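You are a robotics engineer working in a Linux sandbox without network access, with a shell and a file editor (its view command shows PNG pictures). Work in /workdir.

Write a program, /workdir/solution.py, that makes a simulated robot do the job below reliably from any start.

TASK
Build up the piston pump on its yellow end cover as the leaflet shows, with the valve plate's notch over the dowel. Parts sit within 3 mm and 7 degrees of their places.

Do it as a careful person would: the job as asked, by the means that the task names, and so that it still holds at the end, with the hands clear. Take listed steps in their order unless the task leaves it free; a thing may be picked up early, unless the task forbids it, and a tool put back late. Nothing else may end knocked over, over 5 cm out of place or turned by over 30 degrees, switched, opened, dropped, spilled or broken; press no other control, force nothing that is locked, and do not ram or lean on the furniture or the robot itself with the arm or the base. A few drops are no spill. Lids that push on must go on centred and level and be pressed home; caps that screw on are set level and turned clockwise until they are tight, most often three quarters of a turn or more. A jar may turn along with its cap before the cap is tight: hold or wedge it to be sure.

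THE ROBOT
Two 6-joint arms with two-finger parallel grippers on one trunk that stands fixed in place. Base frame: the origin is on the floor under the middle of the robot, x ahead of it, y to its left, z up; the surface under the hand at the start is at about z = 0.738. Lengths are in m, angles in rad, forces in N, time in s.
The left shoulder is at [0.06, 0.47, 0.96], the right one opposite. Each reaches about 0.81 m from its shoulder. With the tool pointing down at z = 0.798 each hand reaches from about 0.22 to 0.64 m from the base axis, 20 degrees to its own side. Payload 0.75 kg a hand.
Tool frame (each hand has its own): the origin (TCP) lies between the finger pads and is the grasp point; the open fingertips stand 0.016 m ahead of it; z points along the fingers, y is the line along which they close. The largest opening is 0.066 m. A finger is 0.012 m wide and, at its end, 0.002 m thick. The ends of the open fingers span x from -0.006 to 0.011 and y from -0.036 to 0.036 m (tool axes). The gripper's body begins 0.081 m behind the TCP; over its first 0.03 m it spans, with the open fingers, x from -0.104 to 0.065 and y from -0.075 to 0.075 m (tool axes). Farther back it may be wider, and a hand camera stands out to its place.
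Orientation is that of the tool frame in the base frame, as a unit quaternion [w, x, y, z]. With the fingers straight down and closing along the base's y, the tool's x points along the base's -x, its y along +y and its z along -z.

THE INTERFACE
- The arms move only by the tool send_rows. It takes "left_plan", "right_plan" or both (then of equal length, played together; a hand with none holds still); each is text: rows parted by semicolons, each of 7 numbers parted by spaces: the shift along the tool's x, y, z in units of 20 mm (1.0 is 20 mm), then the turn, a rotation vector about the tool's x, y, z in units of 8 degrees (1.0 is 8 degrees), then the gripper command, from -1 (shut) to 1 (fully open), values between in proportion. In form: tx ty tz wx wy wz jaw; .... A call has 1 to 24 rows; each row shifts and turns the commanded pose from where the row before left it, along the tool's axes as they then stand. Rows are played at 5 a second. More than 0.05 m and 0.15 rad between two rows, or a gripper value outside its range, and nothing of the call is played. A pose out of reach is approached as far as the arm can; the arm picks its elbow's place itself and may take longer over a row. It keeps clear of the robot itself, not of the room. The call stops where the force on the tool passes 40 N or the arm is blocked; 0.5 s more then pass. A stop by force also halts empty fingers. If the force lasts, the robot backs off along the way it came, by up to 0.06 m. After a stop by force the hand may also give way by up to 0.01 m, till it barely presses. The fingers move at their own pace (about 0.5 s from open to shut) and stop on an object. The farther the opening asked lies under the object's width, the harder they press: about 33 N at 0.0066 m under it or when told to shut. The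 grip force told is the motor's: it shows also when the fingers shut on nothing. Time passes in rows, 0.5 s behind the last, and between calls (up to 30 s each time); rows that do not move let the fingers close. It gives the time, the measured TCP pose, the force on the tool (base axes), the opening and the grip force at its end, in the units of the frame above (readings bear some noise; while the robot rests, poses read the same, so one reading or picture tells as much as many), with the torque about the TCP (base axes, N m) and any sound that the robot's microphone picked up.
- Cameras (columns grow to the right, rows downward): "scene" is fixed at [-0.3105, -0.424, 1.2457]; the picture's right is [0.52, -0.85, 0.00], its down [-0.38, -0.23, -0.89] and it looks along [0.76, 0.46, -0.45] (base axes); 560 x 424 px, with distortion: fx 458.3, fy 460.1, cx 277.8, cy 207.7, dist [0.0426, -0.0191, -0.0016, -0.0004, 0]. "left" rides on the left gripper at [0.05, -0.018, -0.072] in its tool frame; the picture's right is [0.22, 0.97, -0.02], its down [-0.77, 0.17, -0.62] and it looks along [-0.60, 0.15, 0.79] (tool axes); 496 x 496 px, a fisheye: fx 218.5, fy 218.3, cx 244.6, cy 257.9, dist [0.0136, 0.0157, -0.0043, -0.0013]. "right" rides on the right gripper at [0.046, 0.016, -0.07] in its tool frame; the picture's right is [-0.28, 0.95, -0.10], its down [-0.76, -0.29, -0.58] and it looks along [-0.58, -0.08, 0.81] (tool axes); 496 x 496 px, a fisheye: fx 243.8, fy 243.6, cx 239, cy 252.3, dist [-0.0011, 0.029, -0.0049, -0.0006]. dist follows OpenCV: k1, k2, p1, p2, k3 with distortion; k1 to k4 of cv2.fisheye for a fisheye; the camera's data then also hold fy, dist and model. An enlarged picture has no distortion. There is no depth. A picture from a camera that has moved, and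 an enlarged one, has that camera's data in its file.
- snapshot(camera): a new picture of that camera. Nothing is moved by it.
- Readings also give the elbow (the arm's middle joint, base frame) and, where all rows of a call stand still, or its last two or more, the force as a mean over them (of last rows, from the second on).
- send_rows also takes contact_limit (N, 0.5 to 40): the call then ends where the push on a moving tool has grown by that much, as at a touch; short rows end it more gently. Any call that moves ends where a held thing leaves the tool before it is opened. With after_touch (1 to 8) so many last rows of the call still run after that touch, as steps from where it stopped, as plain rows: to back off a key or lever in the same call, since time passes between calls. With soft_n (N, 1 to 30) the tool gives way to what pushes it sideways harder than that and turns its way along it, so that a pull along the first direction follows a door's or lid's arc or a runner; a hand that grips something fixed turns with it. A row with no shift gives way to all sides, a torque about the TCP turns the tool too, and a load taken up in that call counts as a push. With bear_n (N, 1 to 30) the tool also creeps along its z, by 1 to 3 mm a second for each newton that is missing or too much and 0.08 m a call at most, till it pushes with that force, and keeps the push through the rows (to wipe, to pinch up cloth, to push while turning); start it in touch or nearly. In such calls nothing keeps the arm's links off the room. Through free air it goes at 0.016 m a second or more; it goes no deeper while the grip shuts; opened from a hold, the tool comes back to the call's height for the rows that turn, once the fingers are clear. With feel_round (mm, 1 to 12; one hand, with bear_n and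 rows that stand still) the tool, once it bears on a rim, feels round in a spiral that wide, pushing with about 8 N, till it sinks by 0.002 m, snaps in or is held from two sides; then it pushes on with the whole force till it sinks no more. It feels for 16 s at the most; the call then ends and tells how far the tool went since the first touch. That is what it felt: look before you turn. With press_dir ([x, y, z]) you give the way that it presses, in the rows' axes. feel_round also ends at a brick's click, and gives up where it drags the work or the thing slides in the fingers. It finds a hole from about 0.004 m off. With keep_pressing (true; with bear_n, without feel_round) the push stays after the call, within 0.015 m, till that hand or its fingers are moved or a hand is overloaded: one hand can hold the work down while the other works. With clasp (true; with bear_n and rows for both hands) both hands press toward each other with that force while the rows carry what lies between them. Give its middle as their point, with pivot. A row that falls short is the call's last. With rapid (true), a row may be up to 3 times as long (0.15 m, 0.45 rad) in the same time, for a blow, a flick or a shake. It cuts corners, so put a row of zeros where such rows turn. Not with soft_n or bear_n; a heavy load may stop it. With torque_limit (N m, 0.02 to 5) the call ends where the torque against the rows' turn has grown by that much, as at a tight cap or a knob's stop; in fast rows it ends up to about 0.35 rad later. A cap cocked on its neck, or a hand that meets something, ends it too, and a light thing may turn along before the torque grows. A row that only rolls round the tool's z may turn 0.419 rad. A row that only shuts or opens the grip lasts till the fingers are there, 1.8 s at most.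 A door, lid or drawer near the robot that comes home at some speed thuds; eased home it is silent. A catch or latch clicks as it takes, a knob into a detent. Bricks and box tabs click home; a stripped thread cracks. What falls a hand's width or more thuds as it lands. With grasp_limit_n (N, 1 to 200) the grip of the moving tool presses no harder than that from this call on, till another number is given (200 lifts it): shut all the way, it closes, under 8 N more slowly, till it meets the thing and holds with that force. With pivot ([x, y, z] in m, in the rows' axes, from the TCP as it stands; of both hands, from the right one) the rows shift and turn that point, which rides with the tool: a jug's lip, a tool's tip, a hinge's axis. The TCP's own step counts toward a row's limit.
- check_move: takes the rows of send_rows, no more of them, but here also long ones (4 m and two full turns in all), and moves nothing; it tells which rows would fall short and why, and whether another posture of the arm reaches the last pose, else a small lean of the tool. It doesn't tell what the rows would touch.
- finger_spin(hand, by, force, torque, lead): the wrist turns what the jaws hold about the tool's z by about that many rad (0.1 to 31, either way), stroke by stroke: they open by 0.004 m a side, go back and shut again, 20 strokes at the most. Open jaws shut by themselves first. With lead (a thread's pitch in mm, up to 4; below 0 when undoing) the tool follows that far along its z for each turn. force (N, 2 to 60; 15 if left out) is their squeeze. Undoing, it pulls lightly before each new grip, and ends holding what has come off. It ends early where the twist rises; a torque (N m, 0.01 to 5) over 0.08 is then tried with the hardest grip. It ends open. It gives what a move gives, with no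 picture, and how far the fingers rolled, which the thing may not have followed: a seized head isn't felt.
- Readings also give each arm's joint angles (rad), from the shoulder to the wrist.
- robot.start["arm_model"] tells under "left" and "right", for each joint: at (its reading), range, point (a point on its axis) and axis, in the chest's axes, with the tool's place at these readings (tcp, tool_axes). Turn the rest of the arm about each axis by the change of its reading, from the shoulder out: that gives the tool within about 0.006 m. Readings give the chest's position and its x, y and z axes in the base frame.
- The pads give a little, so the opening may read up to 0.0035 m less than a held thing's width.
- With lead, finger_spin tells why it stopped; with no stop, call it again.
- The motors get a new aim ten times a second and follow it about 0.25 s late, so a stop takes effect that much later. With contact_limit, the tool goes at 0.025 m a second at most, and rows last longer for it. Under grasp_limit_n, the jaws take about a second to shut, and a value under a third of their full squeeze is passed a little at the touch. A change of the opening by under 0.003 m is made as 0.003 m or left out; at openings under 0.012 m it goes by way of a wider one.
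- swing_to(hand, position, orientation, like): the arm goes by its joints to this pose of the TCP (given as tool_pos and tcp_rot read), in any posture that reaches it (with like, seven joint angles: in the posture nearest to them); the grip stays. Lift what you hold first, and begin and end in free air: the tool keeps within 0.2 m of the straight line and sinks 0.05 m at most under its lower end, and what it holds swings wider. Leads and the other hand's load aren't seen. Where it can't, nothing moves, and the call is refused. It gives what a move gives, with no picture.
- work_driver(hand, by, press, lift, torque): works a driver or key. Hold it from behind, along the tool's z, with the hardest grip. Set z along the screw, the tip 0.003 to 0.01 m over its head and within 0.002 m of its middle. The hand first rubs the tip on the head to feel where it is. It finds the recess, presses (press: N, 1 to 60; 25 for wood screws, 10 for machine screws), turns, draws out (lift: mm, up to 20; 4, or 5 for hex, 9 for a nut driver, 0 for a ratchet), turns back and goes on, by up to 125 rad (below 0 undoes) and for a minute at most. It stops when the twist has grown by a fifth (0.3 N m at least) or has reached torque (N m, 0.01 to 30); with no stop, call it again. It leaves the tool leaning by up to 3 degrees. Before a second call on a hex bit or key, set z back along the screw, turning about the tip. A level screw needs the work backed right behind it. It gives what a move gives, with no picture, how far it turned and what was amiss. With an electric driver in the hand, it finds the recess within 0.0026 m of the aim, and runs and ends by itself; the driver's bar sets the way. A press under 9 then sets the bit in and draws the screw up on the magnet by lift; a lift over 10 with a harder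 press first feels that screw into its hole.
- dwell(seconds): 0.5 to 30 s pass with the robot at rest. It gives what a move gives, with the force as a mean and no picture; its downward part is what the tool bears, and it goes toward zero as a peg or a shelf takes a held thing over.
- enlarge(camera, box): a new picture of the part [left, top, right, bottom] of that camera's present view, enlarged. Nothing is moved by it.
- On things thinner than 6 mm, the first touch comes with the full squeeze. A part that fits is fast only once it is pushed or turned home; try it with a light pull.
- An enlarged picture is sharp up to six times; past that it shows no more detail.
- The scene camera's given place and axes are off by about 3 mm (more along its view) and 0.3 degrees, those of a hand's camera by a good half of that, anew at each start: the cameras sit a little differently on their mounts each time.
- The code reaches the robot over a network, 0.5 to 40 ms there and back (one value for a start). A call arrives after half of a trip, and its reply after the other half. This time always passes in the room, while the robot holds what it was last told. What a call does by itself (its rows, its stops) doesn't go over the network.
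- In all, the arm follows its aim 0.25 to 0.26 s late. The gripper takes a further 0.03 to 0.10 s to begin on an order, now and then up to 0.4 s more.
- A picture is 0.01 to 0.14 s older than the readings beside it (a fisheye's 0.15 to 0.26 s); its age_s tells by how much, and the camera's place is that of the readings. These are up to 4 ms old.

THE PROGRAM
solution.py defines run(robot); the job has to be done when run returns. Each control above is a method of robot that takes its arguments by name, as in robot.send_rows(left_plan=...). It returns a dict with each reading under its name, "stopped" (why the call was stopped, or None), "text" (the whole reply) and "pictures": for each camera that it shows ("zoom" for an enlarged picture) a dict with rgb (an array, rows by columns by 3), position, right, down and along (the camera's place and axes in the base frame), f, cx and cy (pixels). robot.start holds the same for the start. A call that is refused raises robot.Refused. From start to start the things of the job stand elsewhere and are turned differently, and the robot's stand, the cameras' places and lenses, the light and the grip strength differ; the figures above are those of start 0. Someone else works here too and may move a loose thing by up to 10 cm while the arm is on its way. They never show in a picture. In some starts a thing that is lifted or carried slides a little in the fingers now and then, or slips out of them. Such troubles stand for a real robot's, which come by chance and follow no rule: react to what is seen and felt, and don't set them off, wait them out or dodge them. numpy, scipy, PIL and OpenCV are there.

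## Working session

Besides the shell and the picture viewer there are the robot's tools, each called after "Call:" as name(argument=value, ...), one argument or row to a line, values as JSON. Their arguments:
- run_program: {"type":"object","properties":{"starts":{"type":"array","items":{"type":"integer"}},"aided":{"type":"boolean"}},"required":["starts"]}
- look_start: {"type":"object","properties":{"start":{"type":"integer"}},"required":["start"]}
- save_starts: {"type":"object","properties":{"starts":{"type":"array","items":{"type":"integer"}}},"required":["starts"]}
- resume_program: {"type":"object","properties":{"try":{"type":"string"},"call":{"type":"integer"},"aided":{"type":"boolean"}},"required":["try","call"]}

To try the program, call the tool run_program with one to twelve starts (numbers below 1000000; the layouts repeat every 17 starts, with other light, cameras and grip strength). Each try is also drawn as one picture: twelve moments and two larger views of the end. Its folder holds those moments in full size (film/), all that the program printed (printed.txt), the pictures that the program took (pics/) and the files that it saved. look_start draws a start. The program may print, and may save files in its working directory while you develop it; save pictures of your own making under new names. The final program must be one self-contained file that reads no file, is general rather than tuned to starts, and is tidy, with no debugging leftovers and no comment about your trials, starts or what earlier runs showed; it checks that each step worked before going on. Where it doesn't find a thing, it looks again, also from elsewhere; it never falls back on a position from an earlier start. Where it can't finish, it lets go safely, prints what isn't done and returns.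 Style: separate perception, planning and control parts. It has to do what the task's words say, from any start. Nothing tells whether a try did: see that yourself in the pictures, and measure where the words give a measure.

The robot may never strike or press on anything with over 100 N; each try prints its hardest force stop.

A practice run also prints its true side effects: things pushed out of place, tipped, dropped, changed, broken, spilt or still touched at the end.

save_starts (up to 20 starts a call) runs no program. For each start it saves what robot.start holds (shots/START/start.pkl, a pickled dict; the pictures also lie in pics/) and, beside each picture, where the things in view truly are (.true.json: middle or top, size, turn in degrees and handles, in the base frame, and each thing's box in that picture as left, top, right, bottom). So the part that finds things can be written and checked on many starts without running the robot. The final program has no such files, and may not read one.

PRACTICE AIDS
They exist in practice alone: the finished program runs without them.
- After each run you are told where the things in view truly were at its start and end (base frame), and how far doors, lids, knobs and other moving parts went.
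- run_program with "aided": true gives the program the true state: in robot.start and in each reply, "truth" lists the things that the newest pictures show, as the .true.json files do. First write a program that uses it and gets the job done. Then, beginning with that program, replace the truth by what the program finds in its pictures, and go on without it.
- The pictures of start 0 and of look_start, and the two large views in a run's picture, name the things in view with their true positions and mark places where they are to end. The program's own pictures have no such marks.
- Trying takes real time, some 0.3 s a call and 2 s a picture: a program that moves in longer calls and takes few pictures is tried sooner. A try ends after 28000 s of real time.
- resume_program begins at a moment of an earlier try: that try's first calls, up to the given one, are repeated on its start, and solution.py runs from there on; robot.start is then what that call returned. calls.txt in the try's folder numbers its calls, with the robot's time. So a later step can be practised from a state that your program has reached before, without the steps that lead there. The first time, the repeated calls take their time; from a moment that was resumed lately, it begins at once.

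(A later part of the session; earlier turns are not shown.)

```bash
cd /workdir; cat src/60_control.py src/65_mover.py
```

```text
# ------------------------------------------------------------------------------------------------
# Control
# ------------------------------------------------------------------------------------------------

class Failed(Exception):
    """A step did not work."""


class Stopped(Failed):
    """The robot ended a move early."""


class Lost(Failed):
    """A part is not where it was last seen."""

    def __init__(self, thing, place):
        super().__init__(f"the {thing.kind.name} is no longer where it was")
        self.thing, self.place = thing, place


def read_tool(reply, hand):
    w, *axis = np.array(reply[hand + "_tcp_rot"]) / norm(reply[hand + "_tcp_rot"])
    cross = skew(axis)
    return make_pose(np.eye(3) + 2 * w * cross + 2 * cross @ cross, reply[hand + "_tool_pos"])


class Slack:
    """Learns how far each joint's aim has to lead it.

    The lead is a slow drift, a sag under weight, friction against the way it goes, and an
    offset that comes anew whenever the robot is asked for another orientation.
    """

    FRICTION = np.array([4.5, 13, 7, 1.5, 1.5, 1.5]) * 1e-3
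    OFFSET = np.array([2, 3, 4.5, 5, 5, 5]) * 1e-3
    NOISE = np.array([0.9, 2, 1.6, 1.5, 1.5, 1.5]) * 1e-3

    def __init__(self):
        self.terms = np.outer(self.FRICTION, [0, 0, 1, 0])
        self.covariance = np.array([np.diag([0.01, 0.004, 0.3 * f, 0])**2 for f in self.FRICTION])

    def lead(self, torques, ways):
        return self.terms[:, 0] + self.terms[:, 1] * torques + self.terms[:, 2] * ways + self.terms[:, 3]

    def doubt(self):
        self.covariance[:, 0, 0] += 0.008**2

    def renew_offset(self):
        self.terms[:, 3] = self.covariance[:, 3] = self.covariance[:, :, 3] = 0
        self.covariance[:, 3, 3] = self.OFFSET**2

    def learn(self, leads, torques, ways, travel):
        for joint, (terms, covariance) in enumerate(zip(self.terms, self.covariance)):
            covariance[0, 0] += 0.004**2 * travel
            covariance[3, 3] += (0.5 * self.NOISE[joint])**2
            features = np.array([1, torques[joint], ways[joint], 1])
            surprise = leads[joint] - terms @ features
            if ways[joint]:
                gain = covariance @ features / (features @ covariance @ features + self.NOISE[joint]**2)
                terms += gain * surprise
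                covariance -= np.outer(gain, features @ covariance)
                terms[2] = max(terms[2], 0.2 * self.FRICTION[joint])
            else:
                terms[3] += surprise - np.clip(surprise, -terms[2], terms[2])


class Arm:
    """Moves one arm to true poses, works its gripper and takes its pictures."""

    ROW_SHIFT, ROW_TURN = 0.04, 0.13
    LEAST_MOVE = 0.0007
    IDLE_COST = np.array([150, 400, 200])
    STIFFNESS = np.array([210, 210, 200, 65, 70, 20])
    PRESS_GAIN = 550
    PRECISION = spread_of(0.25 * MM, 1.0 * MM, 0.7 * DEG, 1.0 * DEG)

    def __init__(self, robot, hand, calibration):
        self.robot, self.hand, self.calibration = robot, hand, calibration
        self.chain = CHAINS[hand]
        self.slack = Slack()
        self.jaw = 1.0
        self.held = None    # the thing in the fingers
        self.hold = None    # its pose in the tool frame
        self.lens = Lens(robot.start["pictures"][hand])
        self._read(robot.start)
        self.aim = self.joints

    @property
    def load(self):
        return self.held.kind.mass if self.held else 0.0

    @property
    def stance(self):
        return Stance(self.hand, self.joints, self.load)

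    @property
    def tool(self):
        return self.calibration.tool(self.stance)

    @property
    def camera(self):
        return self.calibration.camera(self.stance)

    @property
    def grips(self):
        """Whether the fingers stand as far apart as the held part is wide."""
        return -5.5 * MM < self.opening - 2 * self.held.kind.radius < 1.5 * MM

    def _read(self, reply):
        """Takes the joint angles that agree best with all of the rounded readings."""
        joints = np.delete(np.array(reply[self.hand + "_joint angles"], float), 2)
        back = inverse(self.chain.forward(joints))
        weights = np.array([10, 10, 10, 1, 1, 1])
        rows = np.vstack([adjoint(back) @ self.chain.screws(joints) * weights[:, None], np.eye(6)])
        wanted = np.append(to_motion(back @ read_tool(reply, self.hand)) * weights, np.zeros(6))
        self.joints = joints + np.linalg.lstsq(rows, wanted, rcond=None)[0]
        self.opening = reply[self.hand + "_width"]
        self.upward_force = reply[self.hand + "_ft_force"][2]

    def _rows(self, start, end, jaw):
        motion = to_motion(inverse(self.chain.forward(start)) @ self.chain.forward(end))
        if norm(motion[:3]) > 0.049 or norm(motion[3:]) > 0.148:
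            middle = (start + end) / 2
            return self._rows(start, middle, jaw) + self._rows(middle, end, jaw)
        return [" ".join(f"{v:.6f}" for v in (*motion[:3] / 0.02, *motion[3:] / (8 * DEG), jaw))]

    def _send(self, aims, jaws=None):
        """Plays one row for each set of joint aims."""
        rows = []
        for aim, jaw in zip(aims, [self.jaw] * len(aims) if jaws is None else jaws):
            aim = np.clip(self.aim + wrap(aim - self.aim), Chain.LOWER, Chain.UPPER)
            rows += self._rows(self.aim, aim, jaw)
            self.aim, self.jaw = aim, jaw
        for first in range(0, len(rows), 24):
            reply = self.robot.send_rows(**{self.hand + "_plan": "; ".join(rows[first:first + 24])})
            self._read(reply)
            if reply["stopped"] or "out of reach" in reply["text"]:
                self.aim = self.joints
                self.slack.doubt()
                raise Stopped(reply["stopped"] or "the arm cannot go there")

    def _lead(self, joints, ways):
        return self.slack.lead(self.chain.weight_torques(joints, self.load), ways)

    def _push_torques(self, joints, force):
        return self.chain.weight_torques(joints, force / 9.81) - self.chain.weight_torques(joints, 0)

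    def _drive(self, aims, ways, free=True):
        """Plays the aims and, in free air, learns from where the joints end."""
        before = self.joints
        self._send(aims)
        if free:
            self.slack.learn(self.aim - self.joints, self.chain.weight_torques(self.joints, self.load),
                             ways * (abs(self.joints - before) > self.LEAST_MOVE), norm(self.joints - before))

    def _joints_for(self, tool):
        return self.calibration.joints(self.hand, tool, self.load)

    def follow(self, poses, speed=1.0):
        """Moves through the poses, starting and ending gently."""
        steps = [to_motion(inverse(a) @ b) for a, b in zip(poses, poses[1:])]
        rows = np.cumsum([0] + [max(norm(s[:3]) / self.ROW_SHIFT, norm(s[3:]) / self.ROW_TURN)
                                for s in steps]) / speed
        count = int(rows[-1]) + 3
        pace = np.minimum(np.minimum(np.arange(count), np.arange(count)[::-1]) + 1, 3)
        marks = np.append(0, np.cumsum(pace)) * rows[-1] / pace.sum()
        knots = np.unwrap([self._joints_for(tool) for tool in poses], axis=0)
        path = np.column_stack([np.interp(marks, rows, column) for column in knots.T])
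        change = np.diff(path, axis=0)
        ways = np.sign(change) * (abs(change) > self.LEAST_MOVE)
        self.slack.renew_offset()
        self._drive([joints + self._lead(joints, way) for joints, way in zip(path[1:], ways)], ways[-1])

    def bear(self, poses, force):
        """Plays one row for each pose while the hand presses down with about that force."""
        aims = []
        for joints in map(self._joints_for, poses):
            torques = self._push_torques(joints, force)
            aims.append(joints + torques / self.STIFFNESS + self._lead(joints, np.clip(torques, -1, 1)))
        self._send(aims)

    def _best_shift(self, goal, point):
        """The shift of the aim that brings the point (in the tool frame) nearest to the goal.

        While one of the first three joints is held by friction, the wrist alone answers a shift,
        and tips the tool. Returns the shift, the way each joint goes, and the motion left over.
        """
        tool = self.tool
        wrist = apply(tool, -Chain.HAND * UP)
        screws = adjoint(upright(-wrist)) @ self.chain.screws(self._joints_for(tool))
        axes, carry = screws[3:, :3], screws[:3, :3]
        sliding = np.vstack([carry, np.zeros((3, 3))]) / self.PRECISION[:, None]
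        stuck = np.vstack([skew(apply(tool, point) - wrist) @ axes, -axes]) / self.PRECISION[:, None]
        wanted = np.append(-self.miss(goal, point), to_motion(goal @ inverse(tool))[3:]) / self.PRECISION
        low, high = ((self.joints + self._lead(self.joints, way) - self.aim)[:3] for way in (-1, 1))
        options = []
        for ways in map(np.array, itertools.product((-1, 0, 1), repeat=3)):
            change = np.where(ways > 0, high, low) * abs(ways)
            effect = np.vstack([np.where(ways, sliding, stuck), np.diag(np.where(ways, 1, self.IDLE_COST))])
            change += np.linalg.lstsq(effect, np.append(wanted - stuck @ change, np.zeros(3)), rcond=None)[0]
            idle = np.clip(change, low, high)
            left = wanted - sliding @ (change - idle) - stuck @ idle
            doubt = 0.2 * (sliding - stuck) * idle**2 / (high - low)
            moves = np.append(change - idle, -np.linalg.solve(screws[3:, 3:], axes @ change))
            options.append((left @ left + (doubt**2).sum(), carry @ change, np.sign(moves), left * self.PRECISION))
        return min(options, key=lambda option: option[0])[1:]

    def step(self, goal, point, free=True, push=0.0):
        """One short move toward a pose, keeping up a downward push; the aim is turned only if need be."""
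        if norm(self.miss(goal, point)[:2]) > 0.025:
            raise Stopped("the arm does not follow")
        shift, ways, left = self._best_shift(goal, point)
        count = int(norm(self.miss(goal, point)) / (4 * MM if free else 2 * MM)) + 1
        shares = np.append(np.arange(1, count + 1) / count, 1)
        if norm(left[3:]) < 1.3 * DEG and abs(left[2]) < 2.5 * MM:
            aims = [self.chain.solve(shifted(self.chain.forward(self.aim), share * shift)) for share in shares]
        else:
            change = wrap(self._joints_for(goal) - self.joints)
            ways = np.sign(change)
            self.slack.renew_offset()
            lead = self._lead(self.joints, ways) + self._push_torques(self.joints, push) / self.STIFFNESS
            aims = [self.joints + share * change + lead for share in shares]
        self._drive(aims, ways, free)

    def miss(self, goal, point):
        return apply(self.tool, point) - apply(goal, point)

    def approach(self, goal, point, tolerance):
        """Comes down onto a pose in free air, and again from higher while the point ends too far aside."""
        for rise in np.array([0, 14, 14, 14, 14, 14]) * MM:
            if rise:
                self.step(shifted(goal, rise * UP), point)
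            for height in np.array([36, 24, 14, 9, 5.5, 3, 1, 0]) * MM:
                if self.miss(goal, point)[2] > height + 0.7 * MM:
                    self.step(shifted(goal, height * UP), point)
                *aside, above = self.miss(goal, point)
                if above < 1.7 * MM and norm(aside) < tolerance:
                    return
                if above > height + 0.011:
                    raise Stopped("something is in the way")
            tolerance *= 1.1

    def lower(self, goal, point, stride, force=6.0):
        """Goes down until the point is at the goal or something bears that force; returns the height left."""
        stalls, unloaded = 0, self.upward_force
        while (left := self.miss(goal, point)[2]) > 0.8 * MM:
            push = self.upward_force - unloaded
            if stalls > 5 or push > force + (0 if stalls > 1 else 8):
                break
            drop = min(stride, 0.6 * left + 1.2 * MM, left + 0.3 * MM) + min(stalls, 2) * 1.5 * MM
            self.step(shifted(goal, (left - drop) * UP), point, False, max(push - 1, 0))
            stalls = stalls + 1 if left - self.miss(goal, point)[2] < 0.6 * MM else 0
        return left

    def press(self, goal, point, limit):
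        """Pushes straight down, harder while the point lags, till it is at the goal or the force at the limit.

        Returns the height left and the force reached.
        """
        force = 0.0
        while (left := self.miss(goal, point)[2]) > 0 and force < limit:
            aim = shifted(goal, max(left - 5 * MM, -2.5 * MM) * UP)
            self.bear([aim], force)
            force = max(force + self.PRESS_GAIN * self.miss(aim, point)[2], 0)
        self.ease()
        return left, force

    def ease(self):
        """Takes the push off what the hand touches."""
        self.bear([self.tool] * 2, 0.0)

    def lift(self, height, point, gentle=0.0):
        """Goes straight up, in short corrected steps over the first, gentle part of the way."""
        start = self.tool
        for rise in np.linspace(0, gentle, int(gentle / 0.011) + 2)[1:] if gentle else []:
            self.step(shifted(start, rise * UP), point, free=False)
        if height > gentle + 2 * MM:
            self.follow(straight(self.tool, shifted(start, height * UP)), 0.4)

    def settle(self):
        """Waits until the arm has stopped creeping."""
        for _ in range(4):
            before = self.tool
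            self._send([self.aim])
            if norm(self.tool[:3, 3] - before[:3, 3]) < 0.35 * MM:
                return

    def set_opening(self, opening, rows=1):
        """Opens or closes the fingers over that many rows and waits for them."""
        jaw = float(np.clip(2 * opening / FULL_OPENING - 1, -1, 1))
        if abs(jaw - self.jaw) > 0.01:
            now = np.clip(2 * self.opening / FULL_OPENING - 1, -1, 1)
            jaws = [*np.linspace(now, jaw, rows + 1)[1:], jaw]
            self._send([self.aim] * len(jaws), jaws)

    def _view(self, picture, plane):
        tool = camera_pose(picture) @ inverse(self.calibration.nominal_mounts[self.hand])
        stance = Stance(self.hand, self.chain.solve(tool), self.load)
        return View(picture, stance, self.calibration.mount(self.hand), self.opening,
                    inverse(self.calibration.camera(stance)) @ plane)

    def snapshot(self):
        picture = self.robot.snapshot(camera=self.hand)["pictures"][self.hand]
        return self._view(picture, upright(self.calibration.table * UP))

    def zoom(self, pose, radius, depth):
        """An enlarged view of a disc and that depth under it; None if it is out of the picture."""
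        local = inverse(self.camera) @ pose
        if local[2, 3] < np.cos(Lens.FIELD) * norm(local[:3, 3]):
            return None
        box = self.lens.box_round(apply(local, cylinder_points(radius, depth)))
        picture = self.robot.enlarge(camera=self.hand, box=box)["pictures"]["zoom"]
        return self._view(picture, pose @ upright(-depth * UP))


class Mover:
    """Takes one arm at a time to places over the bench, while the other waits at its own side."""

    def __init__(self, robot, bench, planner):
        self.bench, self.planner = bench, planner
        self.arms = {hand: Arm(robot, hand, bench.calibration) for hand in SIDE}
        self.parked = set()

    def _go(self, arm, goal, speed=1.0):
        points = hand_points(arm.opening)
        if arm.held:
            kind = arm.held.kind
            points = np.vstack([points, apply(arm.hold, cylinder_points(kind.radius, kind.height, 3))])
        for leg in self.planner.route(arm.hand, arm.tool, goal, points, self.bench.solids(arm.held)):
            arm.follow(leg, speed)

    def _viewpoint(self, arm, place, height, spin, lean):
        eye = np.array([*place[:2], self.bench.calibration.table + height])
        tool = self.planner.viewpoint(arm.hand, eye, self.bench.solids(), -spin * SIDE[arm.hand], lean)
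        if tool is None:
            raise Failed("there is no place to look from")
        return tool

    def park(self, arm):
        if arm.hand not in self.parked:
            self._go(arm, self._viewpoint(arm, [0.40, -0.42 * SIDE[arm.hand]], 0.33, 0.35, 30 * DEG))
            self.parked.add(arm.hand)

    def travel(self, arm, goal, speed=1.0):
        self.park(self.arms[OTHER[arm.hand]])
        self.parked.discard(arm.hand)
        self._go(arm, goal, speed)

    def look_from(self, arm, place, height, spin=0.35, lean=25 * DEG):
        """Brings the empty hand's camera over a place, that high over the table."""
        self.travel(arm, self._viewpoint(arm, place, height, spin, lean))
        arm.set_opening(FULL_OPENING)
        arm.settle()

    def nearest_arm(self, place):
        return self.arms["left" if place[1] > 0 else "right"]
```

```bash
cd /workdir; cat src/70_job.py src/90_run.py
```

```text
# ------------------------------------------------------------------------------------------------
# The job
# ------------------------------------------------------------------------------------------------

class Scout:
    """Carries the hands' cameras over the bench to find things."""

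    ROUNDS = [[(0.37, 0.12), (0.36, 0.35), (0.58, 0.37), (0.57, 0.14)],
              [(0.28, 0.23), (0.47, 0.25), (0.47, 0.48), (0.68, 0.27), (0.6, 0.03), (0.3, 0.03), (0.28, 0.45)]]

    def __init__(self, bench, mover):
        self.bench, self.mover, self.calibration = bench, mover, bench.calibration

    def sight_cover(self, arm, guess, reach):
        """A view and a good fit of the cover, as seen by a hand that may be some degrees off."""
        view = self.bench.view(arm, COVER, guess, reach)
        fit = view and locate(view, COVER, inverse(self.calibration.camera(view.stance)) @ guess, reach,
                              all_yaws(COVER, 4 * DEG), (-0.014, 0.0, 0.014), 4 * DEG)
        return (view, fit) if fit and fit.quality > GOOD_FIT else (None, None)

    def find_cover(self):
        for place in ((0.43, 0.02), (0.43, -0.04), (0.38, 0.2), (0.38, -0.2), (0.52, 0.12), (0.52, -0.12)):
            arm = self.mover.nearest_arm(place)
            self.mover.look_from(arm, place, 0.33, lean=22 * DEG)
            plane = upright([*arm.camera[:2, 3], self.calibration.table + COVER.height])
            for _, pose in candidates(arm.snapshot(), COVER, inverse(arm.camera) @ plane, 0.25, 4):
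                _, fit = self.sight_cover(arm, arm.camera @ pose, 0.015)
                if fit:
                    cover = Thing(COVER, self.bench.pose_of(fit), fitted=True)
                    self.bench.record(cover, fit, COVER.height, stays=0.06)
                    return cover
        raise Failed("the end cover is nowhere to be seen")

    def calibrate(self, cover):
        """Looks at the cover from several sides with each hand, and finds its dowel."""
        dowel = []
        for arm in self.mover.arms.values():
            seen = 0
            for height, spin, lean in ((0.3, 0.3, 35), (0.25, 1.3, 15), (0.23, 2.6, 5),
                                       (0.23, 0.9, 40), (0.2, 0.3, 30)):
                self.mover.look_from(arm, cover.top, height if seen else 0.3, spin, lean * DEG)
                reach = 0.025 if seen else 0.06
                view, fit = self.sight_cover(arm, cover.pose, reach)
                if fit:
                    self.bench.record(cover, fit, stays=reach)
                    dowel.append(dowel_scores(view, fit.pose))
                    seen += 1
            if seen < 3:
                raise Failed("the end cover cannot be made out")
        cover.pose = cover.pose @ upright((0, 0, 0), np.nanmedian(dowel, axis=0).argmax() * TURN / 4)

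    def missing(self):
        return [kind for kind in MOST_DISTINCT_FIRST if self.bench.lacks(kind)]

    def survey(self):
        """Finds the cover, the fixtures and all parts."""
        cover = self.find_cover()
        self.bench.things.append(cover)
        self.calibrate(cover)
        for arm in self.tour(self.ROUNDS[0], ("right", "left"), 0.31, 20 * DEG):
            self.bench.survey(arm)
        self.bench.fixtures = self.bench.chart.fixtures(self.calibration.table, cover.solid)
        self.comb()

    def tour(self, places, hands, height, lean):
        """Stops with each hand over the places on its own side."""
        for hand, (x, y) in itertools.product(hands, places):
            self.mover.look_from(self.mover.arms[hand], (x, -y * SIDE[hand]), height, lean=lean)
            yield self.mover.arms[hand]

    def comb(self):
        """Looks all over the bench until no part is missing."""
        for places in self.ROUNDS:
            for arm in self.tour(places, ("left", "right"), 0.3, 10 * DEG):
                self.bench.scan(arm, self.missing())
                if not self.missing():
                    return


class Steady:
    """The left hand, holding the retainer down on its guide while the right one fits the pistons.

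    The pistons are a friction fit in the retainer and would tip it. The same hand turns the
    retainer from bore to bore, so that each piston goes in on the side where there is room.
    """

    STROKE = 27 * DEG
    FORCE = 8.0

    def __init__(self, pump, mover):
        self.pump, self.bench, self.mover = pump, pump.bench, mover
        self.arm = mover.arms["left"]
        self.heading = self.lean = self.grip = None

    def _pose(self, back):
        heading, top = self.heading + back, self.pump.part(RETAINER).top
        return grip_pose(top + 4 * MM * direction(heading), 11 * MM, heading, self.lean)

    def _look(self):
        if not self.bench.observe_rotor(self.arm):
            raise Failed("the retainer plate cannot be made out on the pump")

    def _turn_wanted(self):
        """How far clockwise the retainer has to go before the next piston, in strokes that are worth while."""
        retainer = self.pump.part(RETAINER)
        last_place = CHAINS["right"].bearing(retainer.top) + 228 * DEG
        if not self.bench.all(PISTON, fitted=True):
            pitch, yaw = TURN / 7, yaw_of(retainer.pose)
            retainer.pose = upright(retainer.top, yaw + (last_place - TURN / 4 - yaw) // pitch * pitch)
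            offset = wrap(yaw - yaw_of(self.pump.part(BARREL).pose), pitch)
            return offset if abs(offset) > 2.5 * DEG else 0.0
        x, y, _ = self.pump.seat(PISTON)[:3, 3] - retainer.top
        return self.STROKE if wrap(np.arctan2(y, x) - last_place) > 0 else 0.0

    def _come(self):
        top = self.pump.part(RETAINER).top
        station = Station(top, 11 * MM, FULL_OPENING, 0.03, near(self.bench.solids(), top))
        grip = self.mover.planner.steadying_grip(self.arm.hand, station, self.STROKE)
        if grip is None:
            raise Failed("there is no room to hold the retainer plate")
        self.heading, self.lean = grip
        self.mover.travel(self.arm, shifted(self._pose(0), station.rise * UP))
        self.arm.set_opening(FULL_OPENING)
        self.mover.parked.add(self.arm.hand)
        self.arm.settle()
        self._look()
        self._go(0)

    def _go(self, back):
        goal = self._pose(back)
        point = apply(inverse(goal), self.pump.part(RETAINER).top)
        self.arm.follow(straight(self.arm.tool, goal), 0.8)
        for _ in range(3):
            if norm(self.arm.miss(goal, point)) > 2.5 * MM:
                self.arm.step(goal, point)

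    def _close(self):
        self.arm.set_opening(2 * RETAINER.radius - 8 * MM, rows=4)
        self.grip = self.arm.tool

    def _turn(self, angle):
        self._go(max(angle, 0))
        self._close()
        retainer = self.pump.part(RETAINER).pose
        turned = [retainer @ upright((0, 0, 0), -share * angle) for share in (0, 0.15, 0.4, 0.65, 0.88, 1)]
        poses = [pose @ inverse(retainer) @ self.grip for pose in turned]
        self.arm.bear(poses, 2.0)
        self.grip = poses[-1]
        self.bench.set_rotor(turned[-1])
        self.relax()
        self._look()

    def stand_by(self):
        """Turns the next bore into its working place, and waits with open fingers round the retainer."""
        if self.heading is None:
            self._come()
        for _ in range(6):
            if not (angle := self._turn_wanted()):
                self.bench.standing_hand = hand_solids(self.arm.tool)
                return
            self._turn(angle)
        raise Failed("the retainer plate does not turn")

    def hold(self):
        if self.grip is None:
            self._close()
            self.arm.bear([self.grip] * 2, self.FORCE)

    def relax(self):
        if self.grip is not None:
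            grip, self.grip = self.grip, None
            self.arm.bear([grip], 0.0)
            self.arm.set_opening(FULL_OPENING)

    def leave(self):
        """Lets go and lifts the hand clear of the pump."""
        if self.heading is not None:
            self.heading, self.bench.standing_hand = None, []
            self.mover.parked.discard(self.arm.hand)
            self.relax()
            self.arm.lift(0.04, FINGER_END * UP)


class Job:
    """Fits the parts one after the other."""

    def __init__(self, robot):
        mounts = {hand: inverse(read_tool(robot.start, hand)) @ camera_pose(robot.start["pictures"][hand])
                  for hand in SIDE}
        self.calibration = Calibration(mounts)
        self.bench = Bench(self.calibration)
        self.pump = Pump(self.bench)
        self.planner = Planner(self.calibration)
        self.mover = Mover(robot, self.bench, self.planner)
        self.scout = Scout(self.bench, self.mover)
        self.steady = Steady(self.pump, self.mover)

    # Picking

    def pick_station(self, thing):
        kind = thing.kind
        rise = 0.034 if kind in (PISTON, SHAFT) else 0.02
        return Station(thing.top, kind.grip_depth, min(2 * kind.radius + 13 * MM, FULL_OPENING),
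                       max(rise, kind.grip_depth + 0.012), near(self.bench.solids(thing), thing.top))

    def pick(self, thing, plan):
        arm, station = self.mover.arms[plan.hand], self.pick_station(thing)
        safe = max(station.rise, self.calibration.table + 0.072 + station.depth - station.top[2])
        for height in sorted({safe, station.depth + 0.012}, reverse=True):
            self.mover.travel(arm, grip_pose(thing.top + height * UP, station.depth, plan.pick_heading, plan.lean))
            arm.set_opening(station.opening)
            arm.settle()
            if not self.bench.observe(arm, thing, 10 * MM):
                raise Lost(thing, thing.top)
        goal = grip_pose(thing.top, station.depth, plan.pick_heading, plan.lean)
        point = apply(inverse(goal), thing.top)
        arm.approach(shifted(goal, (station.depth + 2 * MM) * UP), point, 1.6 * MM)
        if arm.lower(goal, point, 7 * MM) > 3 * MM:
            raise Failed(f"the fingers do not get round the {thing.kind.name}")
        hold = inverse(arm.tool) @ thing.pose
        arm.set_opening(2 * thing.kind.radius - 3 * MM, rows=5)
        arm.set_opening(0.0)
        hold[1, 3] = 0
        arm.held, arm.hold = thing, hold
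        self.check_grip(arm)
        if thing.kind.berth == ON_PEDESTAL and thing.kind.hole <= WIDEST_SPIGOT and not self.tip_loose(arm):
            arm.held = None
            arm.set_opening(station.opening)
            arm.lift(station.rise, point)
            raise Failed(f"the {thing.kind.name} sits tight on its spigot")
        arm.lift(station.rise, apply(hold, -thing.kind.height * UP), station.rise)
        self.check_grip(arm)

    def tip_loose(self, arm):
        """Tips a gripped plate toward the board's middle, so that the board stays down; tells if it gave.

        A plate that sits tight on its spigot would take the board along if it were simply lifted.
        """
        start, axis = arm.tool, upright(arm.held.top, heading_of(arm.tool))
        way = -np.sign(apply(inverse(axis), self.bench.fixtures[0].pose[:3, 3])[1])
        for first, last, rows in ((0, 7, 20), (7, 8, 24), (8, 9, 24), (9, 10, 24)):
            arm.bear([axis @ make_pose(rot_x(way * angle * DEG)) @ inverse(axis) @ start
                      for angle in np.linspace(first, last, rows)], 4.0)
            if self.bench.observe_held(arm) and tilt_of(arm.tool @ arm.hold) > 5 * DEG:
                return True
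        return False

    @staticmethod
    def check_grip(arm):
        if not arm.grips:
            raise Failed(f"the {arm.held.kind.name} is not in the fingers")

    # Fitting

    @staticmethod
    def tool_for(arm, seat, heading, keying):
        """The tool pose that puts the held part on the seat, with a heading near the given one."""
        turn = wrap(heading - heading_of(seat @ inverse(arm.hold)))
        if keying:
            turn -= wrap(turn, TURN / keying)
        return seat @ upright((0, 0, 0), turn) @ inverse(arm.hold)

    def check_hold(self, arm):
        arm.settle()
        self.check_grip(arm)
        if not self.bench.observe_held(arm):
            raise Failed(f"the {arm.held.kind.name} cannot be made out in the fingers")

    def look_at_guides(self, arm, kind):
        for guide in self.pump.guides(kind):
            self.bench.observe(arm, guide)
        if kind is PISTON:
            self.bench.observe_rotor(arm)

    def insert(self, arm, heading):
        """Lines the held part up and lowers it onto its guide; tells whether it went on."""
        kind, pump = arm.held.kind, self.pump
        entry, hover = pump.entry(kind), pump.hover(kind)

        def seated():
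            return self.tool_for(arm, pump.seat(kind), heading, kind.symmetry)

        aside = (pump.part(COVER).top - pump.seat(kind)[:3, 3]) * [1, 1, 0] - (0.035 + kind.radius) * direction(heading)
        self.mover.travel(arm, shifted(seated(), (hover + 4 * MM) * UP + aside), 0.7)
        self.check_hold(arm)
        self.look_at_guides(arm, kind)
        arm.follow(straight(arm.tool, shifted(seated(), hover * UP)), 0.4)
        self.check_hold(arm)
        goal, foot = seated(), apply(arm.hold, -kind.height * UP)
        arm.approach(shifted(goal, (entry + 2 * MM) * UP), foot, pump.leeway(kind))
        if kind is PISTON:
            self.steady.hold()
            went_in = arm.press(shifted(goal, pump.release(kind) * UP), arm.hold[:3, 3], 16.0)[0] < 18 * MM
        else:
            went_in = arm.lower(shifted(goal, (entry - 5.5 * MM) * UP), foot, 4 * MM) < 3.5 * MM
            if went_in:
                arm.lower(goal, foot, 0.013)
        if not went_in:
            above = arm.miss(goal, foot)[2]
            arm.lift(hover - above, foot, entry + 8 * MM - above)
        return went_in

    def let_go(self, arm, opening, rise):
        thing, arm.held = arm.held, None
        thing.pose, thing.mark = arm.tool @ arm.hold, None
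        arm.set_opening(opening, rows=3)
        arm.lift(rise, arm.hold[:3, 3])

    def press_piston(self, arm, plan, piston, force):
        """Pushes a piston home with the tips of the closed fingers."""
        height = piston.top[2] - self.pump.seat(PISTON)[2, 3]
        spot = piston.top - height * UP - 2 * MM * direction(plan.place_heading)
        goal = grip_pose(spot, 1.5 * MM, plan.place_heading, plan.lean)
        point = apply(inverse(goal), spot)
        self.mover.travel(arm, shifted(goal, (height + 0.014) * UP), 0.6)
        arm.set_opening(0.0)
        self.steady.hold()
        arm.approach(shifted(goal, (height + 5 * MM) * UP), point, 2 * MM)
        arm.press(goal, point, force)
        self.steady.relax()

    def inspect(self, arm, kind, plan):
        """Looks where a part that was let go over its seat has come to rest; None if not on the pump."""
        seat = self.pump.seat(kind)[:3, 3]
        spin = wrap(plan.place_heading - arm.chain.bearing(seat)) * -SIDE[arm.hand]
        self.mover.look_from(arm, seat - 0.05 * direction(plan.place_heading), 0.25, spin, 38 * DEG)
        self.look_at_guides(arm, kind)
        return self.bench.find_over(arm, kind, self.pump.seat(kind), self.pump.entry(kind))

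    def fit(self, kind):
        if kind is PISTON:
            self.steady.stand_by()
        else:
            self.steady.leave()
        station = self.pump.station(kind)
        options = []
        for thing in self.bench.all(kind, False):
            turn = yaw_of(self.pump.seat(kind)) - yaw_of(thing.pose)
            plan = next(self.planner.plans(self.pick_station(thing), station, ["right"] if kind is PISTON else SIDE,
                                           turn, kind.symmetry), None)
            if plan:
                options.append((plan, thing))
        if not options:
            raise Failed(f"no way to fit the {kind.name}")
        plan, thing = min(options, key=lambda option: option[0].cost)
        arm = self.mover.arms[plan.hand]
        self.pick(thing, plan)
        if not any(self.insert(arm, plan.place_heading) for _ in range(3)):
            raise Failed(f"the {kind.name} does not go in")
        self.let_go(arm, station.opening, station.depth + 0.012)
        for force in (20.0, 25.0, 30.0):
            if kind is PISTON:
                self.press_piston(arm, plan, thing, force)
            pose = self.inspect(arm, kind, plan)
            seat = self.pump.seat(kind)
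            if pose is None:
                print('UNVERIFIED', kind.name)
                pose = seat
            thing.pose = pose
            if kind is not PISTON or pose[2, 3] - seat[2, 3] < 1.8 * MM:
                break
        thing.pose = upright([*pose[:2, 3], seat[2, 3]], yaw_of(pose))
        thing.mark = Landmark(np.append(thing.top, yaw_of(pose)), COVER.height + kind.seated)
        thing.fitted = True

    def search(self, kind, place):
        arm = self.mover.nearest_arm(place)
        for back in (0.03, 0.13, -0.08):
            self.mover.look_from(arm, place - back * direction(arm.chain.bearing(place)), 0.27, lean=10 * DEG)
            self.bench.scan(arm, [kind])
            if not self.bench.lacks(kind):
                return
        self.scout.comb()

    def assemble(self):
        troubles = 0
        while (kind := self.pump.next_kind()):
            try:
                self.fit(kind)
            except Failed as trouble:
                print(repr(trouble)[:150])
                troubles += 1
                for arm in self.mover.arms.values():
                    if arm.held:
                        arm.settle()
                        if not arm.grips:
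                            trouble = Lost(arm.held, arm.tool[:3, 3])
                            arm.held = None
                if 'tight' in str(trouble) and troubles < 12:
                    continue
                if not isinstance(trouble, Lost) or troubles > 8:
                    raise
                self.bench.things.remove(trouble.thing)
                self.search(kind, trouble.place)


def run(robot):
    job = Job(robot)
    job.scout.survey()
    job.assemble()
    for arm in job.mover.arms.values():
        job.mover.park(arm)
```

```bash
cd /workdir; cat dev/hooks.py dev/resume.py; cat tools/t.sh tools/ck.py tools/sub.py tools/pics.py
```

```text
# ---- development hooks ----
import pickle, time, traceback, functools, copy
cv2.setNumThreads(1)
np.set_printoptions(precision=2, suppress=True, linewidth=220)
PICS=[];LOG=[];CALL=[0];TRUTH=[];NOW=[0.];JOB=[None];T0=time.time()
class _Robot:
    def __init__(s,r): s._r=r;s.start=r.start;s.Refused=r.Refused;s.note(r.start)
    def note(s,rep):
        for t in rep.get('truth',[]) or []:
            TRUTH[:]=[o for o in TRUTH if not(o['name']==t['name'] and ('piston' not in t['name'] or 'block' in t['name'] or norm(np.subtract(o['centre'],t['centre']))<.005))]+[t]
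    def __getattr__(s,n):
        def f(**k):
            rep=getattr(s._r,n)(**k);CALL[0]+=1;s.note(rep);NOW[0]=rep.get('time',NOW[0])
            for c,p in (rep.get('pictures') or {}).items(): p['call']=CALL[0];p['cam']=c;PICS.append(CALL[0])
            if rep.get('stopped') or 'ound' in rep.get('text','').replace('round',''): say('REPLY',rep.get('stopped'),[l for l in rep['text'].split('\n') if 'ound' in l])
            return rep
        return f
TRACE=open('trace.txt','w')
def say(*a): print('%4d %4.0f/%.0f'%(CALL[0],NOW[0],time.time()-T0),*a,flush=True,file=TRACE)
def wrapm(cls,name,after=None,before=None):
    old=getattr(cls,name)
    def f(*a,**k):
        if before: before(*a,**k)
        r=old(*a,**k)
        if after: after(r,*a,**k)
        return r
    setattr(cls,name,f)
def _v(r,v,p,st,mount,op,plane):
    v.pic={k:x for k,x in p.items() if k!='rgb'};v.op=op
    LOG.append(dict(t='view',pic=v.pic,hand=st.hand,joints=st.joints,load=st.load,mount=mount,op=op,plane=plane,cam=JOB[0].calibration.camera(st),table=JOB[0].calibration.table))
wrapm(View,'__init__',_v)
wrapm(Job,'__init__',before=lambda j,r:JOB.__setitem__(0,j))
_locate=locate
def locate(view,kind,guess,reach,yaws,lifts=(0.,),tilt=.5*DEG):
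    f=_locate(view,kind,guess,reach,yaws,lifts,tilt)
    LOG.append(dict(t='fit',pic=view.pic,kind=kind.name if kind not in ROTORS else 'rotor%d'%ROTORS.index(kind),guess=guess,reach=reach,yaws=yaws,lifts=lifts,tilt=tilt,clear=cv2.imencode('.png',view.clear)[1],pose=f and f.pose,q=f and f.quality,cam=JOB[0].calibration.camera(view.stance)))
    if f: d=to_motion(inverse(guess)@f.pose);say('  fit',view.stance.hand[0],kind.name,'q%.2f'%f.quality,d[:3]/MM,d[3:]/DEG)
    else: say('  fit',kind.name,None)
    return f
wrapm(Arm,'_send',lambda r,a,*x:LOG.append(dict(t='send',call=CALL[0],hand=a.hand,aim=a.aim,joints=a.joints,tool=a.tool,op=a.opening,terms=a.slack.terms.copy(),load=a.load,ft=a._ft)))
wrapm(Arm,'_read',lambda r,a,rep:setattr(a,'_ft',np.r_[rep[a.hand+'_ft_force'],rep[a.hand+'_ft_torque']]))
wrapm(Arm,'_drive',lambda r,a,path,ways,*x:LOG[-1].update(ways=ways,n=len(path)))
wrapm(Arm,'_best_shift',lambda r,a,*x:setattr(a,'_b',r))
def _st(r,a,g,p,*x,**k):
    LOG[-1].update(miss=a.miss(g,p),turn=to_motion(inverse(g)@a.tool)[3:],b=a._b);say('    step',a.miss(g,p)/MM,LOG[-1]['turn']/DEG,'f %.1f'%a.upward_force)
wrapm(Arm,'step',_st)
wrapm(Arm,'follow',lambda r,a,P,*x,**k:say('    follow',P[-1][:3,3]/MM,(a.tool[:3,3]-P[-1][:3,3])/MM))
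wrapm(Arm,'set_opening',lambda r,a,o,*x,**k:say('    open %.1f -> %.1f'%(o/MM,a.opening/MM)))
wrapm(Job,'pick',before=lambda j,t,p,*x,**k:say('PICK',t.kind.name,t.top/MM,p.hand,'lean %.0f head %.0f -> %.0f cost %.2f'%(p.lean/DEG,wrap(p.pick_heading)/DEG,wrap(p.place_heading)/DEG,p.cost),'real %.0f cpu %.0f'%(time.time()-T0,time.process_time())))
wrapm(Bench,'record',lambda r,b,t,f,*x,**k:say('  rec',t.kind.name,t.top/MM,'%.1f'%(yaw_of(t.pose)/DEG),'dz %.1f'%((b.pose_of(f)[2,3]-t.top[2])/MM)))
wrapm(Bench,'observe_held',lambda r,b,a:say('  HELD',a.held.kind.name,r,to_motion(a.hold@inverse(a._h))[3:]/DEG,(a.hold-a._h)[:3,3]/MM,'tilt %.1f'%(tilt_of(a.tool@a.hold)/DEG),'M %.2f'%norm(a._ft[3:5])),lambda b,a:setattr(a,'_h',a.hold))
wrapm(Job,'insert',lambda r,j,a,*x:say('INSERT',a.held.kind.name,r))
wrapm(Bench,'observe_rotor',lambda r,b,a:say('  ROTOR',a.hand,r,(b.all(RETAINER)[0].top-b.all(COVER)[0].top)/MM,'%.1f'%(yaw_of(b.all(RETAINER)[0].pose)/DEG)))
wrapm(Bench,'find_over',lambda r,b,a,k,seat,*x:say('SITS',k.name,None if r is None else (r-seat)[:3,3]/MM,'' if r is None else '%.1f'%(wrap(yaw_of(r)-yaw_of(seat),TURN/max(k.symmetry,1))/DEG)))
wrapm(Arm,'lower',lambda r,a,*x,**k:say('  LOWER %.1f f %.1f -> %.1f'%(r/MM,a._f0,a.upward_force)),lambda a,*x,**k:setattr(a,'_f0',a.upward_force))
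wrapm(Steady,'hold',lambda r,s:say('STEADY %.0f %.0f'%(s.heading/DEG,s.lean/DEG),s.arm._ft))
wrapm(Arm,'press',lambda r,a,g,p,l:say('  PRESS left %.1f force %.1f/%.1f'%(r[0]/MM,r[1],l),a.miss(g,p)/MM))
wrapm(Arm,'bear',lambda r,a,P,f:say('    bear',a.hand[0],'%.1f'%f,a.tool[2,3]/MM,(a.tool-P[-1])[:3,3]/MM,a.upward_force))
wrapm(Failed,'__init__',lambda r,e,*x:say('TROUBLE',*x))
class _P(pickle.Pickler):
    def persistent_id(s,o):
        if isinstance(o,_Robot): return 'ROBOT'
        if isinstance(o,Kind) or (isinstance(o,type) and globals().get(o.__name__) is o): return [k for k,v in globals().items() if v is o][0]
class _U(pickle.Unpickler):
    def persistent_load(s,n): return globals()[n]
def _ck(j,k): say('CHECKPOINT',k.name);_P(open('ck_%d.pkl'%CALL[0],'wb'),1).dump(j)
wrapm(Job,'fit',before=_ck)
_run=run
def run(robot):
    try: _run(_Robot(robot))
    except BaseException: print(traceback.format_exc()[-300:]);say(traceback.format_exc())
    finally:
        c=JOB[0].calibration
        say('END real %.0f cpu %.0f'%(time.time()-T0,time.process_time()))
        pickle.dump(dict(log=LOG,piccalls=PICS,truth=TRUTH,errors=c.errors,table=c.table,mounts=c.nominal_mounts,things=[(t.kind.name,t.pose,t.fitted) for t in JOB[0].bench.things]),open('log.pkl','wb'))
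def _load(robot):
    global ROBOT
    import base64,zlib,io
    ROBOT=robot;job=JOB[0]=_U(io.BytesIO(zlib.decompress(base64.b64decode(CK)))).load();CALL[0]=CKCALL
    return job
def _run(robot):
    job=_load(robot)
    job.assemble()
#!/bin/bash
# t.sh PATTERN [run prefix] [width]
grep -hE "$1" /workdir/runs/${2:-$(ls /workdir/runs | tail -1 | cut -c1-3)*}/trace.txt | sed 's/\(\.[0-9]\)[0-9]* /\1 /g; s/\(\.[0-9]\)[0-9]*\]/\1]/g; s/  */ /g; s/\[ /[/g; s/ \]/]/g' | cut -c1-${3:-130}
from tools.lib import *
import tools.lib as _l
class _U(pickle.Unpickler):
    def persistent_load(s,n): return getattr(_l,n,None)
def ck(run,call=None):
    fs=sorted(glob.glob(f'/workdir/runs/{run}/ck_*.pkl'),key=lambda f:int(f.split('_')[-1][:-4]))
    return _U(open(fs[-1] if call is None else fs[0] if call==0 else f'/workdir/runs/{run}/ck_{call}.pkl','rb')).load()
def sub(f,a,b,n=1):
    f=f if '/' in f else '/workdir/src/'+f
    s=open(f).read();assert a in s,(f,a);open(f,'w').write(s.replace(a,b) if n==0 else s.replace(a,b,n))
# pics.py RUN:call,call RUN:lo-hi ... [w=400] -> v/a.png
from fits import *
ims=[];w=400;cols=4
for a in sys.argv[1:]:
    if a.startswith('w='): w=int(a[2:]);continue
    if a.startswith('c='): cols=int(a[2:]);continue
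    run,cs=a.split(':');d=load(run)
    for c in cs.split(','):
        lo,hi=(c.split('-')*2)[:2]
        for k in d['piccalls']:
            if int(lo)<=k<=int(hi):
                im=pic(d,dict(call=k))['rgb'].copy();cv2.putText(im,'%s %d'%(run,k),(4,16),0,.5,(255,255,0));ims.append(im)
print(len(ims));mont(ims[:20],'/workdir/v/a.png',cols,w)
```

```bash
cd /workdir; cd tools; python3 pics.py 042_start5:121,122,152,153 w=450 c=4; ls ../runs | tail -30
```

```text
4
024_start2
025_start2
026_start2
027_start2
028_start2
029_start2
030_start2
031_start2
032_start2
033_start1
034_start10
035_start10
036_start10
037_start10
038_start10
039_start10
040_start0
040_start11
040_start12
040_start14
040_start15
040_start16
040_start3
040_start5
040_start6
040_start7
040_start8
040_start9
041_start5
042_start5
```

View /workdir/v/a.png

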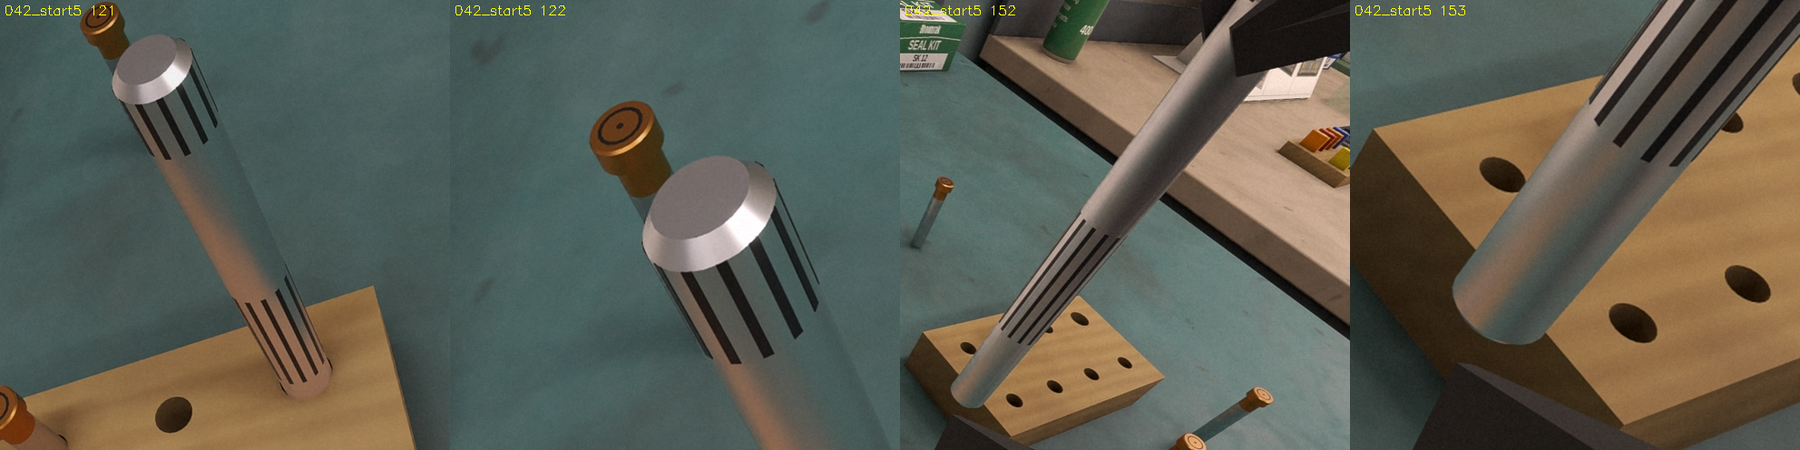

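```bash
cd /workdir/tools; cat pp.py | head -30; python3 pp.py 040_start3 040_start9 040_start5 040_start8 040_start12 040_start14 | cut -c1-220
```

```text
import sys,re,glob
for run in sys.argv[1:]:
  for f in sorted(glob.glob(f'/workdir/runs/{run}/trace.txt')):
    print(f.split('/')[-2],end='');seq=[];on=False
    for l in open(f):
        w=re.sub(r'[\[\]]',' ',l).split()
        if len(w)<3: continue
        if w[2]=='PICK':
            on=w[3]=='piston'
            if on: print('\n',w[0],'l'+w[w.index('lean')+1],end=' ')
        if not on: continue
        if w[2]=='bear' and w[3]=='r': seq.append((float(w[4]),float(w[5]),float(w[6]),float(w[7])))
        if w[2]=='PRESS':
            left=float(w[4]);seq=seq[:-1]
            if seq: z0=seq[-1][1]-left;print('<'+' '.join('%.0f:%.0f'%(s[0],s[1]-z0) for s in seq)+'>',end=' ')
            seq=[]
        if w[2]=='SITS': print('S',w[4] if w[4]=='None' else '%.1f'%float(w[6]),end=' ')
        if w[2]=='TROUBLE': print('TROUBLE',seq and ['%.0f:%.0f'%(s[0],s[1]-seq[0][1]) for s in seq],end=' ')
    print()
040_start3
 519 l33 <0:40 2:35 2:30 2:27 3:22 3:16 2:12 3:10 4:9 7:9 10:-1> <0:16 3:13 4:10 5:7 6:4 7:2 8:1 11:1 13:1 14:1 16:1 18:1 20:1> S None 
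 623 l33 <0:40 3:34 2:32 4:28 4:23 4:19 5:14 5:10 5:4 5:-1> <0:18 3:13 3:11 5:10 7:9 9:7 11:6 13:4 15:3 17:1 19:1> S -0.3 
 730 l33 <0:42 3:34 1:33 4:27 3:21 3:17 3:11 3:10 5:10 7:9 10:9 12:-0> <0:19 4:15 4:13 6:12 8:9 10:9 12:8 14:7 17:1 16:1 18:1 20:1> S None 
 828 l33 <0:41 3:34 1:33 4:31 5:26 5:22 6:17 6:11 6:10 8:10 10:9 13:0 10:-1> <0:16 3:14 4:13 7:13 9:12 12:11 14:11 17:11 19:11> S 8.8 <0:14 2:10 3:8 4:4 5:2 7:1 9:1 10:1 12:1 14:1 16:1 18:1 20:1 21:1 23:0 25:0> S -2.8 
 954 l33 <0:41 2:34 1:33 4:29 4:23 3:19 4:14 4:10 4:9 7:8 9:8 12:-2> <0:16 3:12 4:9 5:6 6:4 8:1 9:1 11:1 13:1 15:1 17:1 19:1> S -0.7 
 1052 l33 <0:40 2:34 2:33 4:29 4:23 4:17 4:13 4:10 5:9 7:8 10:-2> <0:16 4:13 4:9 5:7 7:4 8:1 9:1 11:1 13:1 15:1 16:1 18:1 20:1> S -1.2 
 1149 l39 <0:40 3:33 2:33 5:30 6:25 5:19 5:14 5:10 6:9 8:9 10:-2> <0:17 3:13 4:9 4:6 6:2 6:1 8:1 10:1 13:1 15:1 17:1 19:1> S -1.3 
040_start9
 458 l27 <0:42 4:33 2:33 4:29 5:24 5:19 5:13 4:9 5:8 7:1 6:-2> <0:16 3:12 4:10 6:8 8:6 9:1 9:-0> S -0.6 
 543 l33 <0:40 3:33 2:30 3:23 2:19 2:14 2:9 2:8 5:8 7:-0> <0:18 3:12 3:9 4:7 5:3 6:2 8:-0> S -6.2 
 632 l27 <0:42 3:33 1:32 3:25 2:20 2:16 2:11 2:9 4:8 6:4 7:-2> <0:16 3:11 3:7 3:3 4:-0> S None 
 732 l27 <0:42 3:36 3:36 6:36 8:35 11:33 12:12 3:3 1:1 3:-2> <0:17 3:14 4:13 6:12 9:11 11:10 13:10 15:8 18:8 20:7> S 7.1 <0:12 3:7 3:5 4:1 5:-0> S -0.9 
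 863 l27 <0:41 4:33 2:32 4:25 3:21 3:16 3:11 4:8 4:3 4:-1> <0:15 3:11 4:6 4:1 4:0 5:-0> S None 
 958 l27 <0:41 3:33 2:33 4:30 5:26 6:20 5:15 5:11 5:8 7:-0> <0:17 3:12 3:9 4:6 5:2 6:-0> S None 
 1072 l33 <0:40 3:33 2:31 3:27 4:21 3:15 2:11 3:9 5:8 7:-1> <0:16 3:13 4:10 5:7 6:2 6:0> S None 
040_start5
 469 l33 <0:40 3:36 3:36 6:36 8:36 11:36 14:22 9:21 11:21 14:21> TROUBLE [] 
040_start8
 511 l39 <0:43 3:33 1:32 3:25 2:20 2:15 2:10 2:5 2:0 2:-2> <0:16 3:8 1:4 2:0 3:0> S -0.9 
 594 l39 <0:42 3:33 1:33 4:29 4:24 4:19 4:13 4:9 4:8 6:2 6:-2> <0:16 4:10 3:6 3:2 4:0> S -0.7 
 687 l39 <0:41 3:36 3:36 6:35 8:35 10:34 13:32 14:28 15:-2> TROUBLE ['0:0', '2:-1', '5:-1', '8:-1', '10:-6', '10:-8'] 
040_start12
 550 l33 <0:41 3:33 1:31 3:22 1:21 2:14 2:9 2:8 4:8 6:-4> <0:12 2:9 3:3 2:1 4:0 5:0 7:0 8:0 10:0 11:0 13:0 14:-0> S -1.5 
 648 l33 <0:42 3:35 2:33 4:28 4:24 4:18 4:13 4:9 4:6 5:-0 5:-3> <0:16 3:10 2:6 3:3 4:0 6:0 7:0 8:0 10:0 11:0 13:0 14:0 16:-0> S -1.0 
 745 l33 <0:42 3:34 1:33 4:28 4:24 4:19 4:14 4:11 5:10 7:9 9:0 8:-2> <0:16 3:12 4:10 5:10 8:9 10:8 12:6 14:5 16:3 18:1 20:0> S -4.1 
 847 l33 <0:38 2:33 2:30 2:25 2:19 2:16 3:11 3:10 6:9 8:9 10:1 9:0 10:-2> <0:16 3:12 4:9 5:8 7:7 9:6 11:6 14:4 16:4 18:4> S -1.9 
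 941 l33 <0:38 2:37 4:36 7:36 10:36 12:36 15:35> <0:41 4:33 2:32 4:29 5:23 5:17 4:11 4:8 5:8 8:8 10:-1> <0:19 3:13 3:12 5:11 7:11 10:10 12:10 15:9 17:9 20:8> S -2.0 
 1056 l33 <0:40 2:37 3:36 6:36 8:36 11:35 13:35 16:34> <0:43 3:41 5:40 7:39 9:39 12:39 15:38> <0:40 2:40 4:39 7:39 10:39 12:38 15:38> TROUBLE [] 
040_start14
 446 l33 <0:40 3:33 2:29 2:23 2:18 2:14 3:9 2:5 3:-1> <0:18 3:13 3:7 2:4 3:3 6:3 8:3 11:3 14:3 16:3 19:2> S None 
 544 l33 <0:38 2:33 2:30 3:26 4:20 3:16 4:11 4:9 5:9 8:2 7:-1> <0:17 3:15 4:12 6:12 9:11 11:10 13:9 15:9 18:3 17:3> S -1.0 
 637 l33 <0:42 3:34 2:33 4:30 5:25 4:19 4:14 4:11 6:11 8:11 11:11 13:10> <0:29 3:28 5:28 8:28 10:28 13:28 16:28 18:28> S 25.5 <0:33 4:28 4:28 6:28 9:28 12:27 14:28 17:27 20:27 23:27> S 24.7 <0:29 2:28 4:28 7:28 10:27 12:
 808 l33 <0:44 4:37 3:37 6:36 8:36 11:36 13:35 16:34> <0:40 3:37 4:37 6:36 9:36 12:36 14:35> <0:40 2:37 3:36 6:36 8:35 11:34 13:34 16:33> TROUBLE [] 
```

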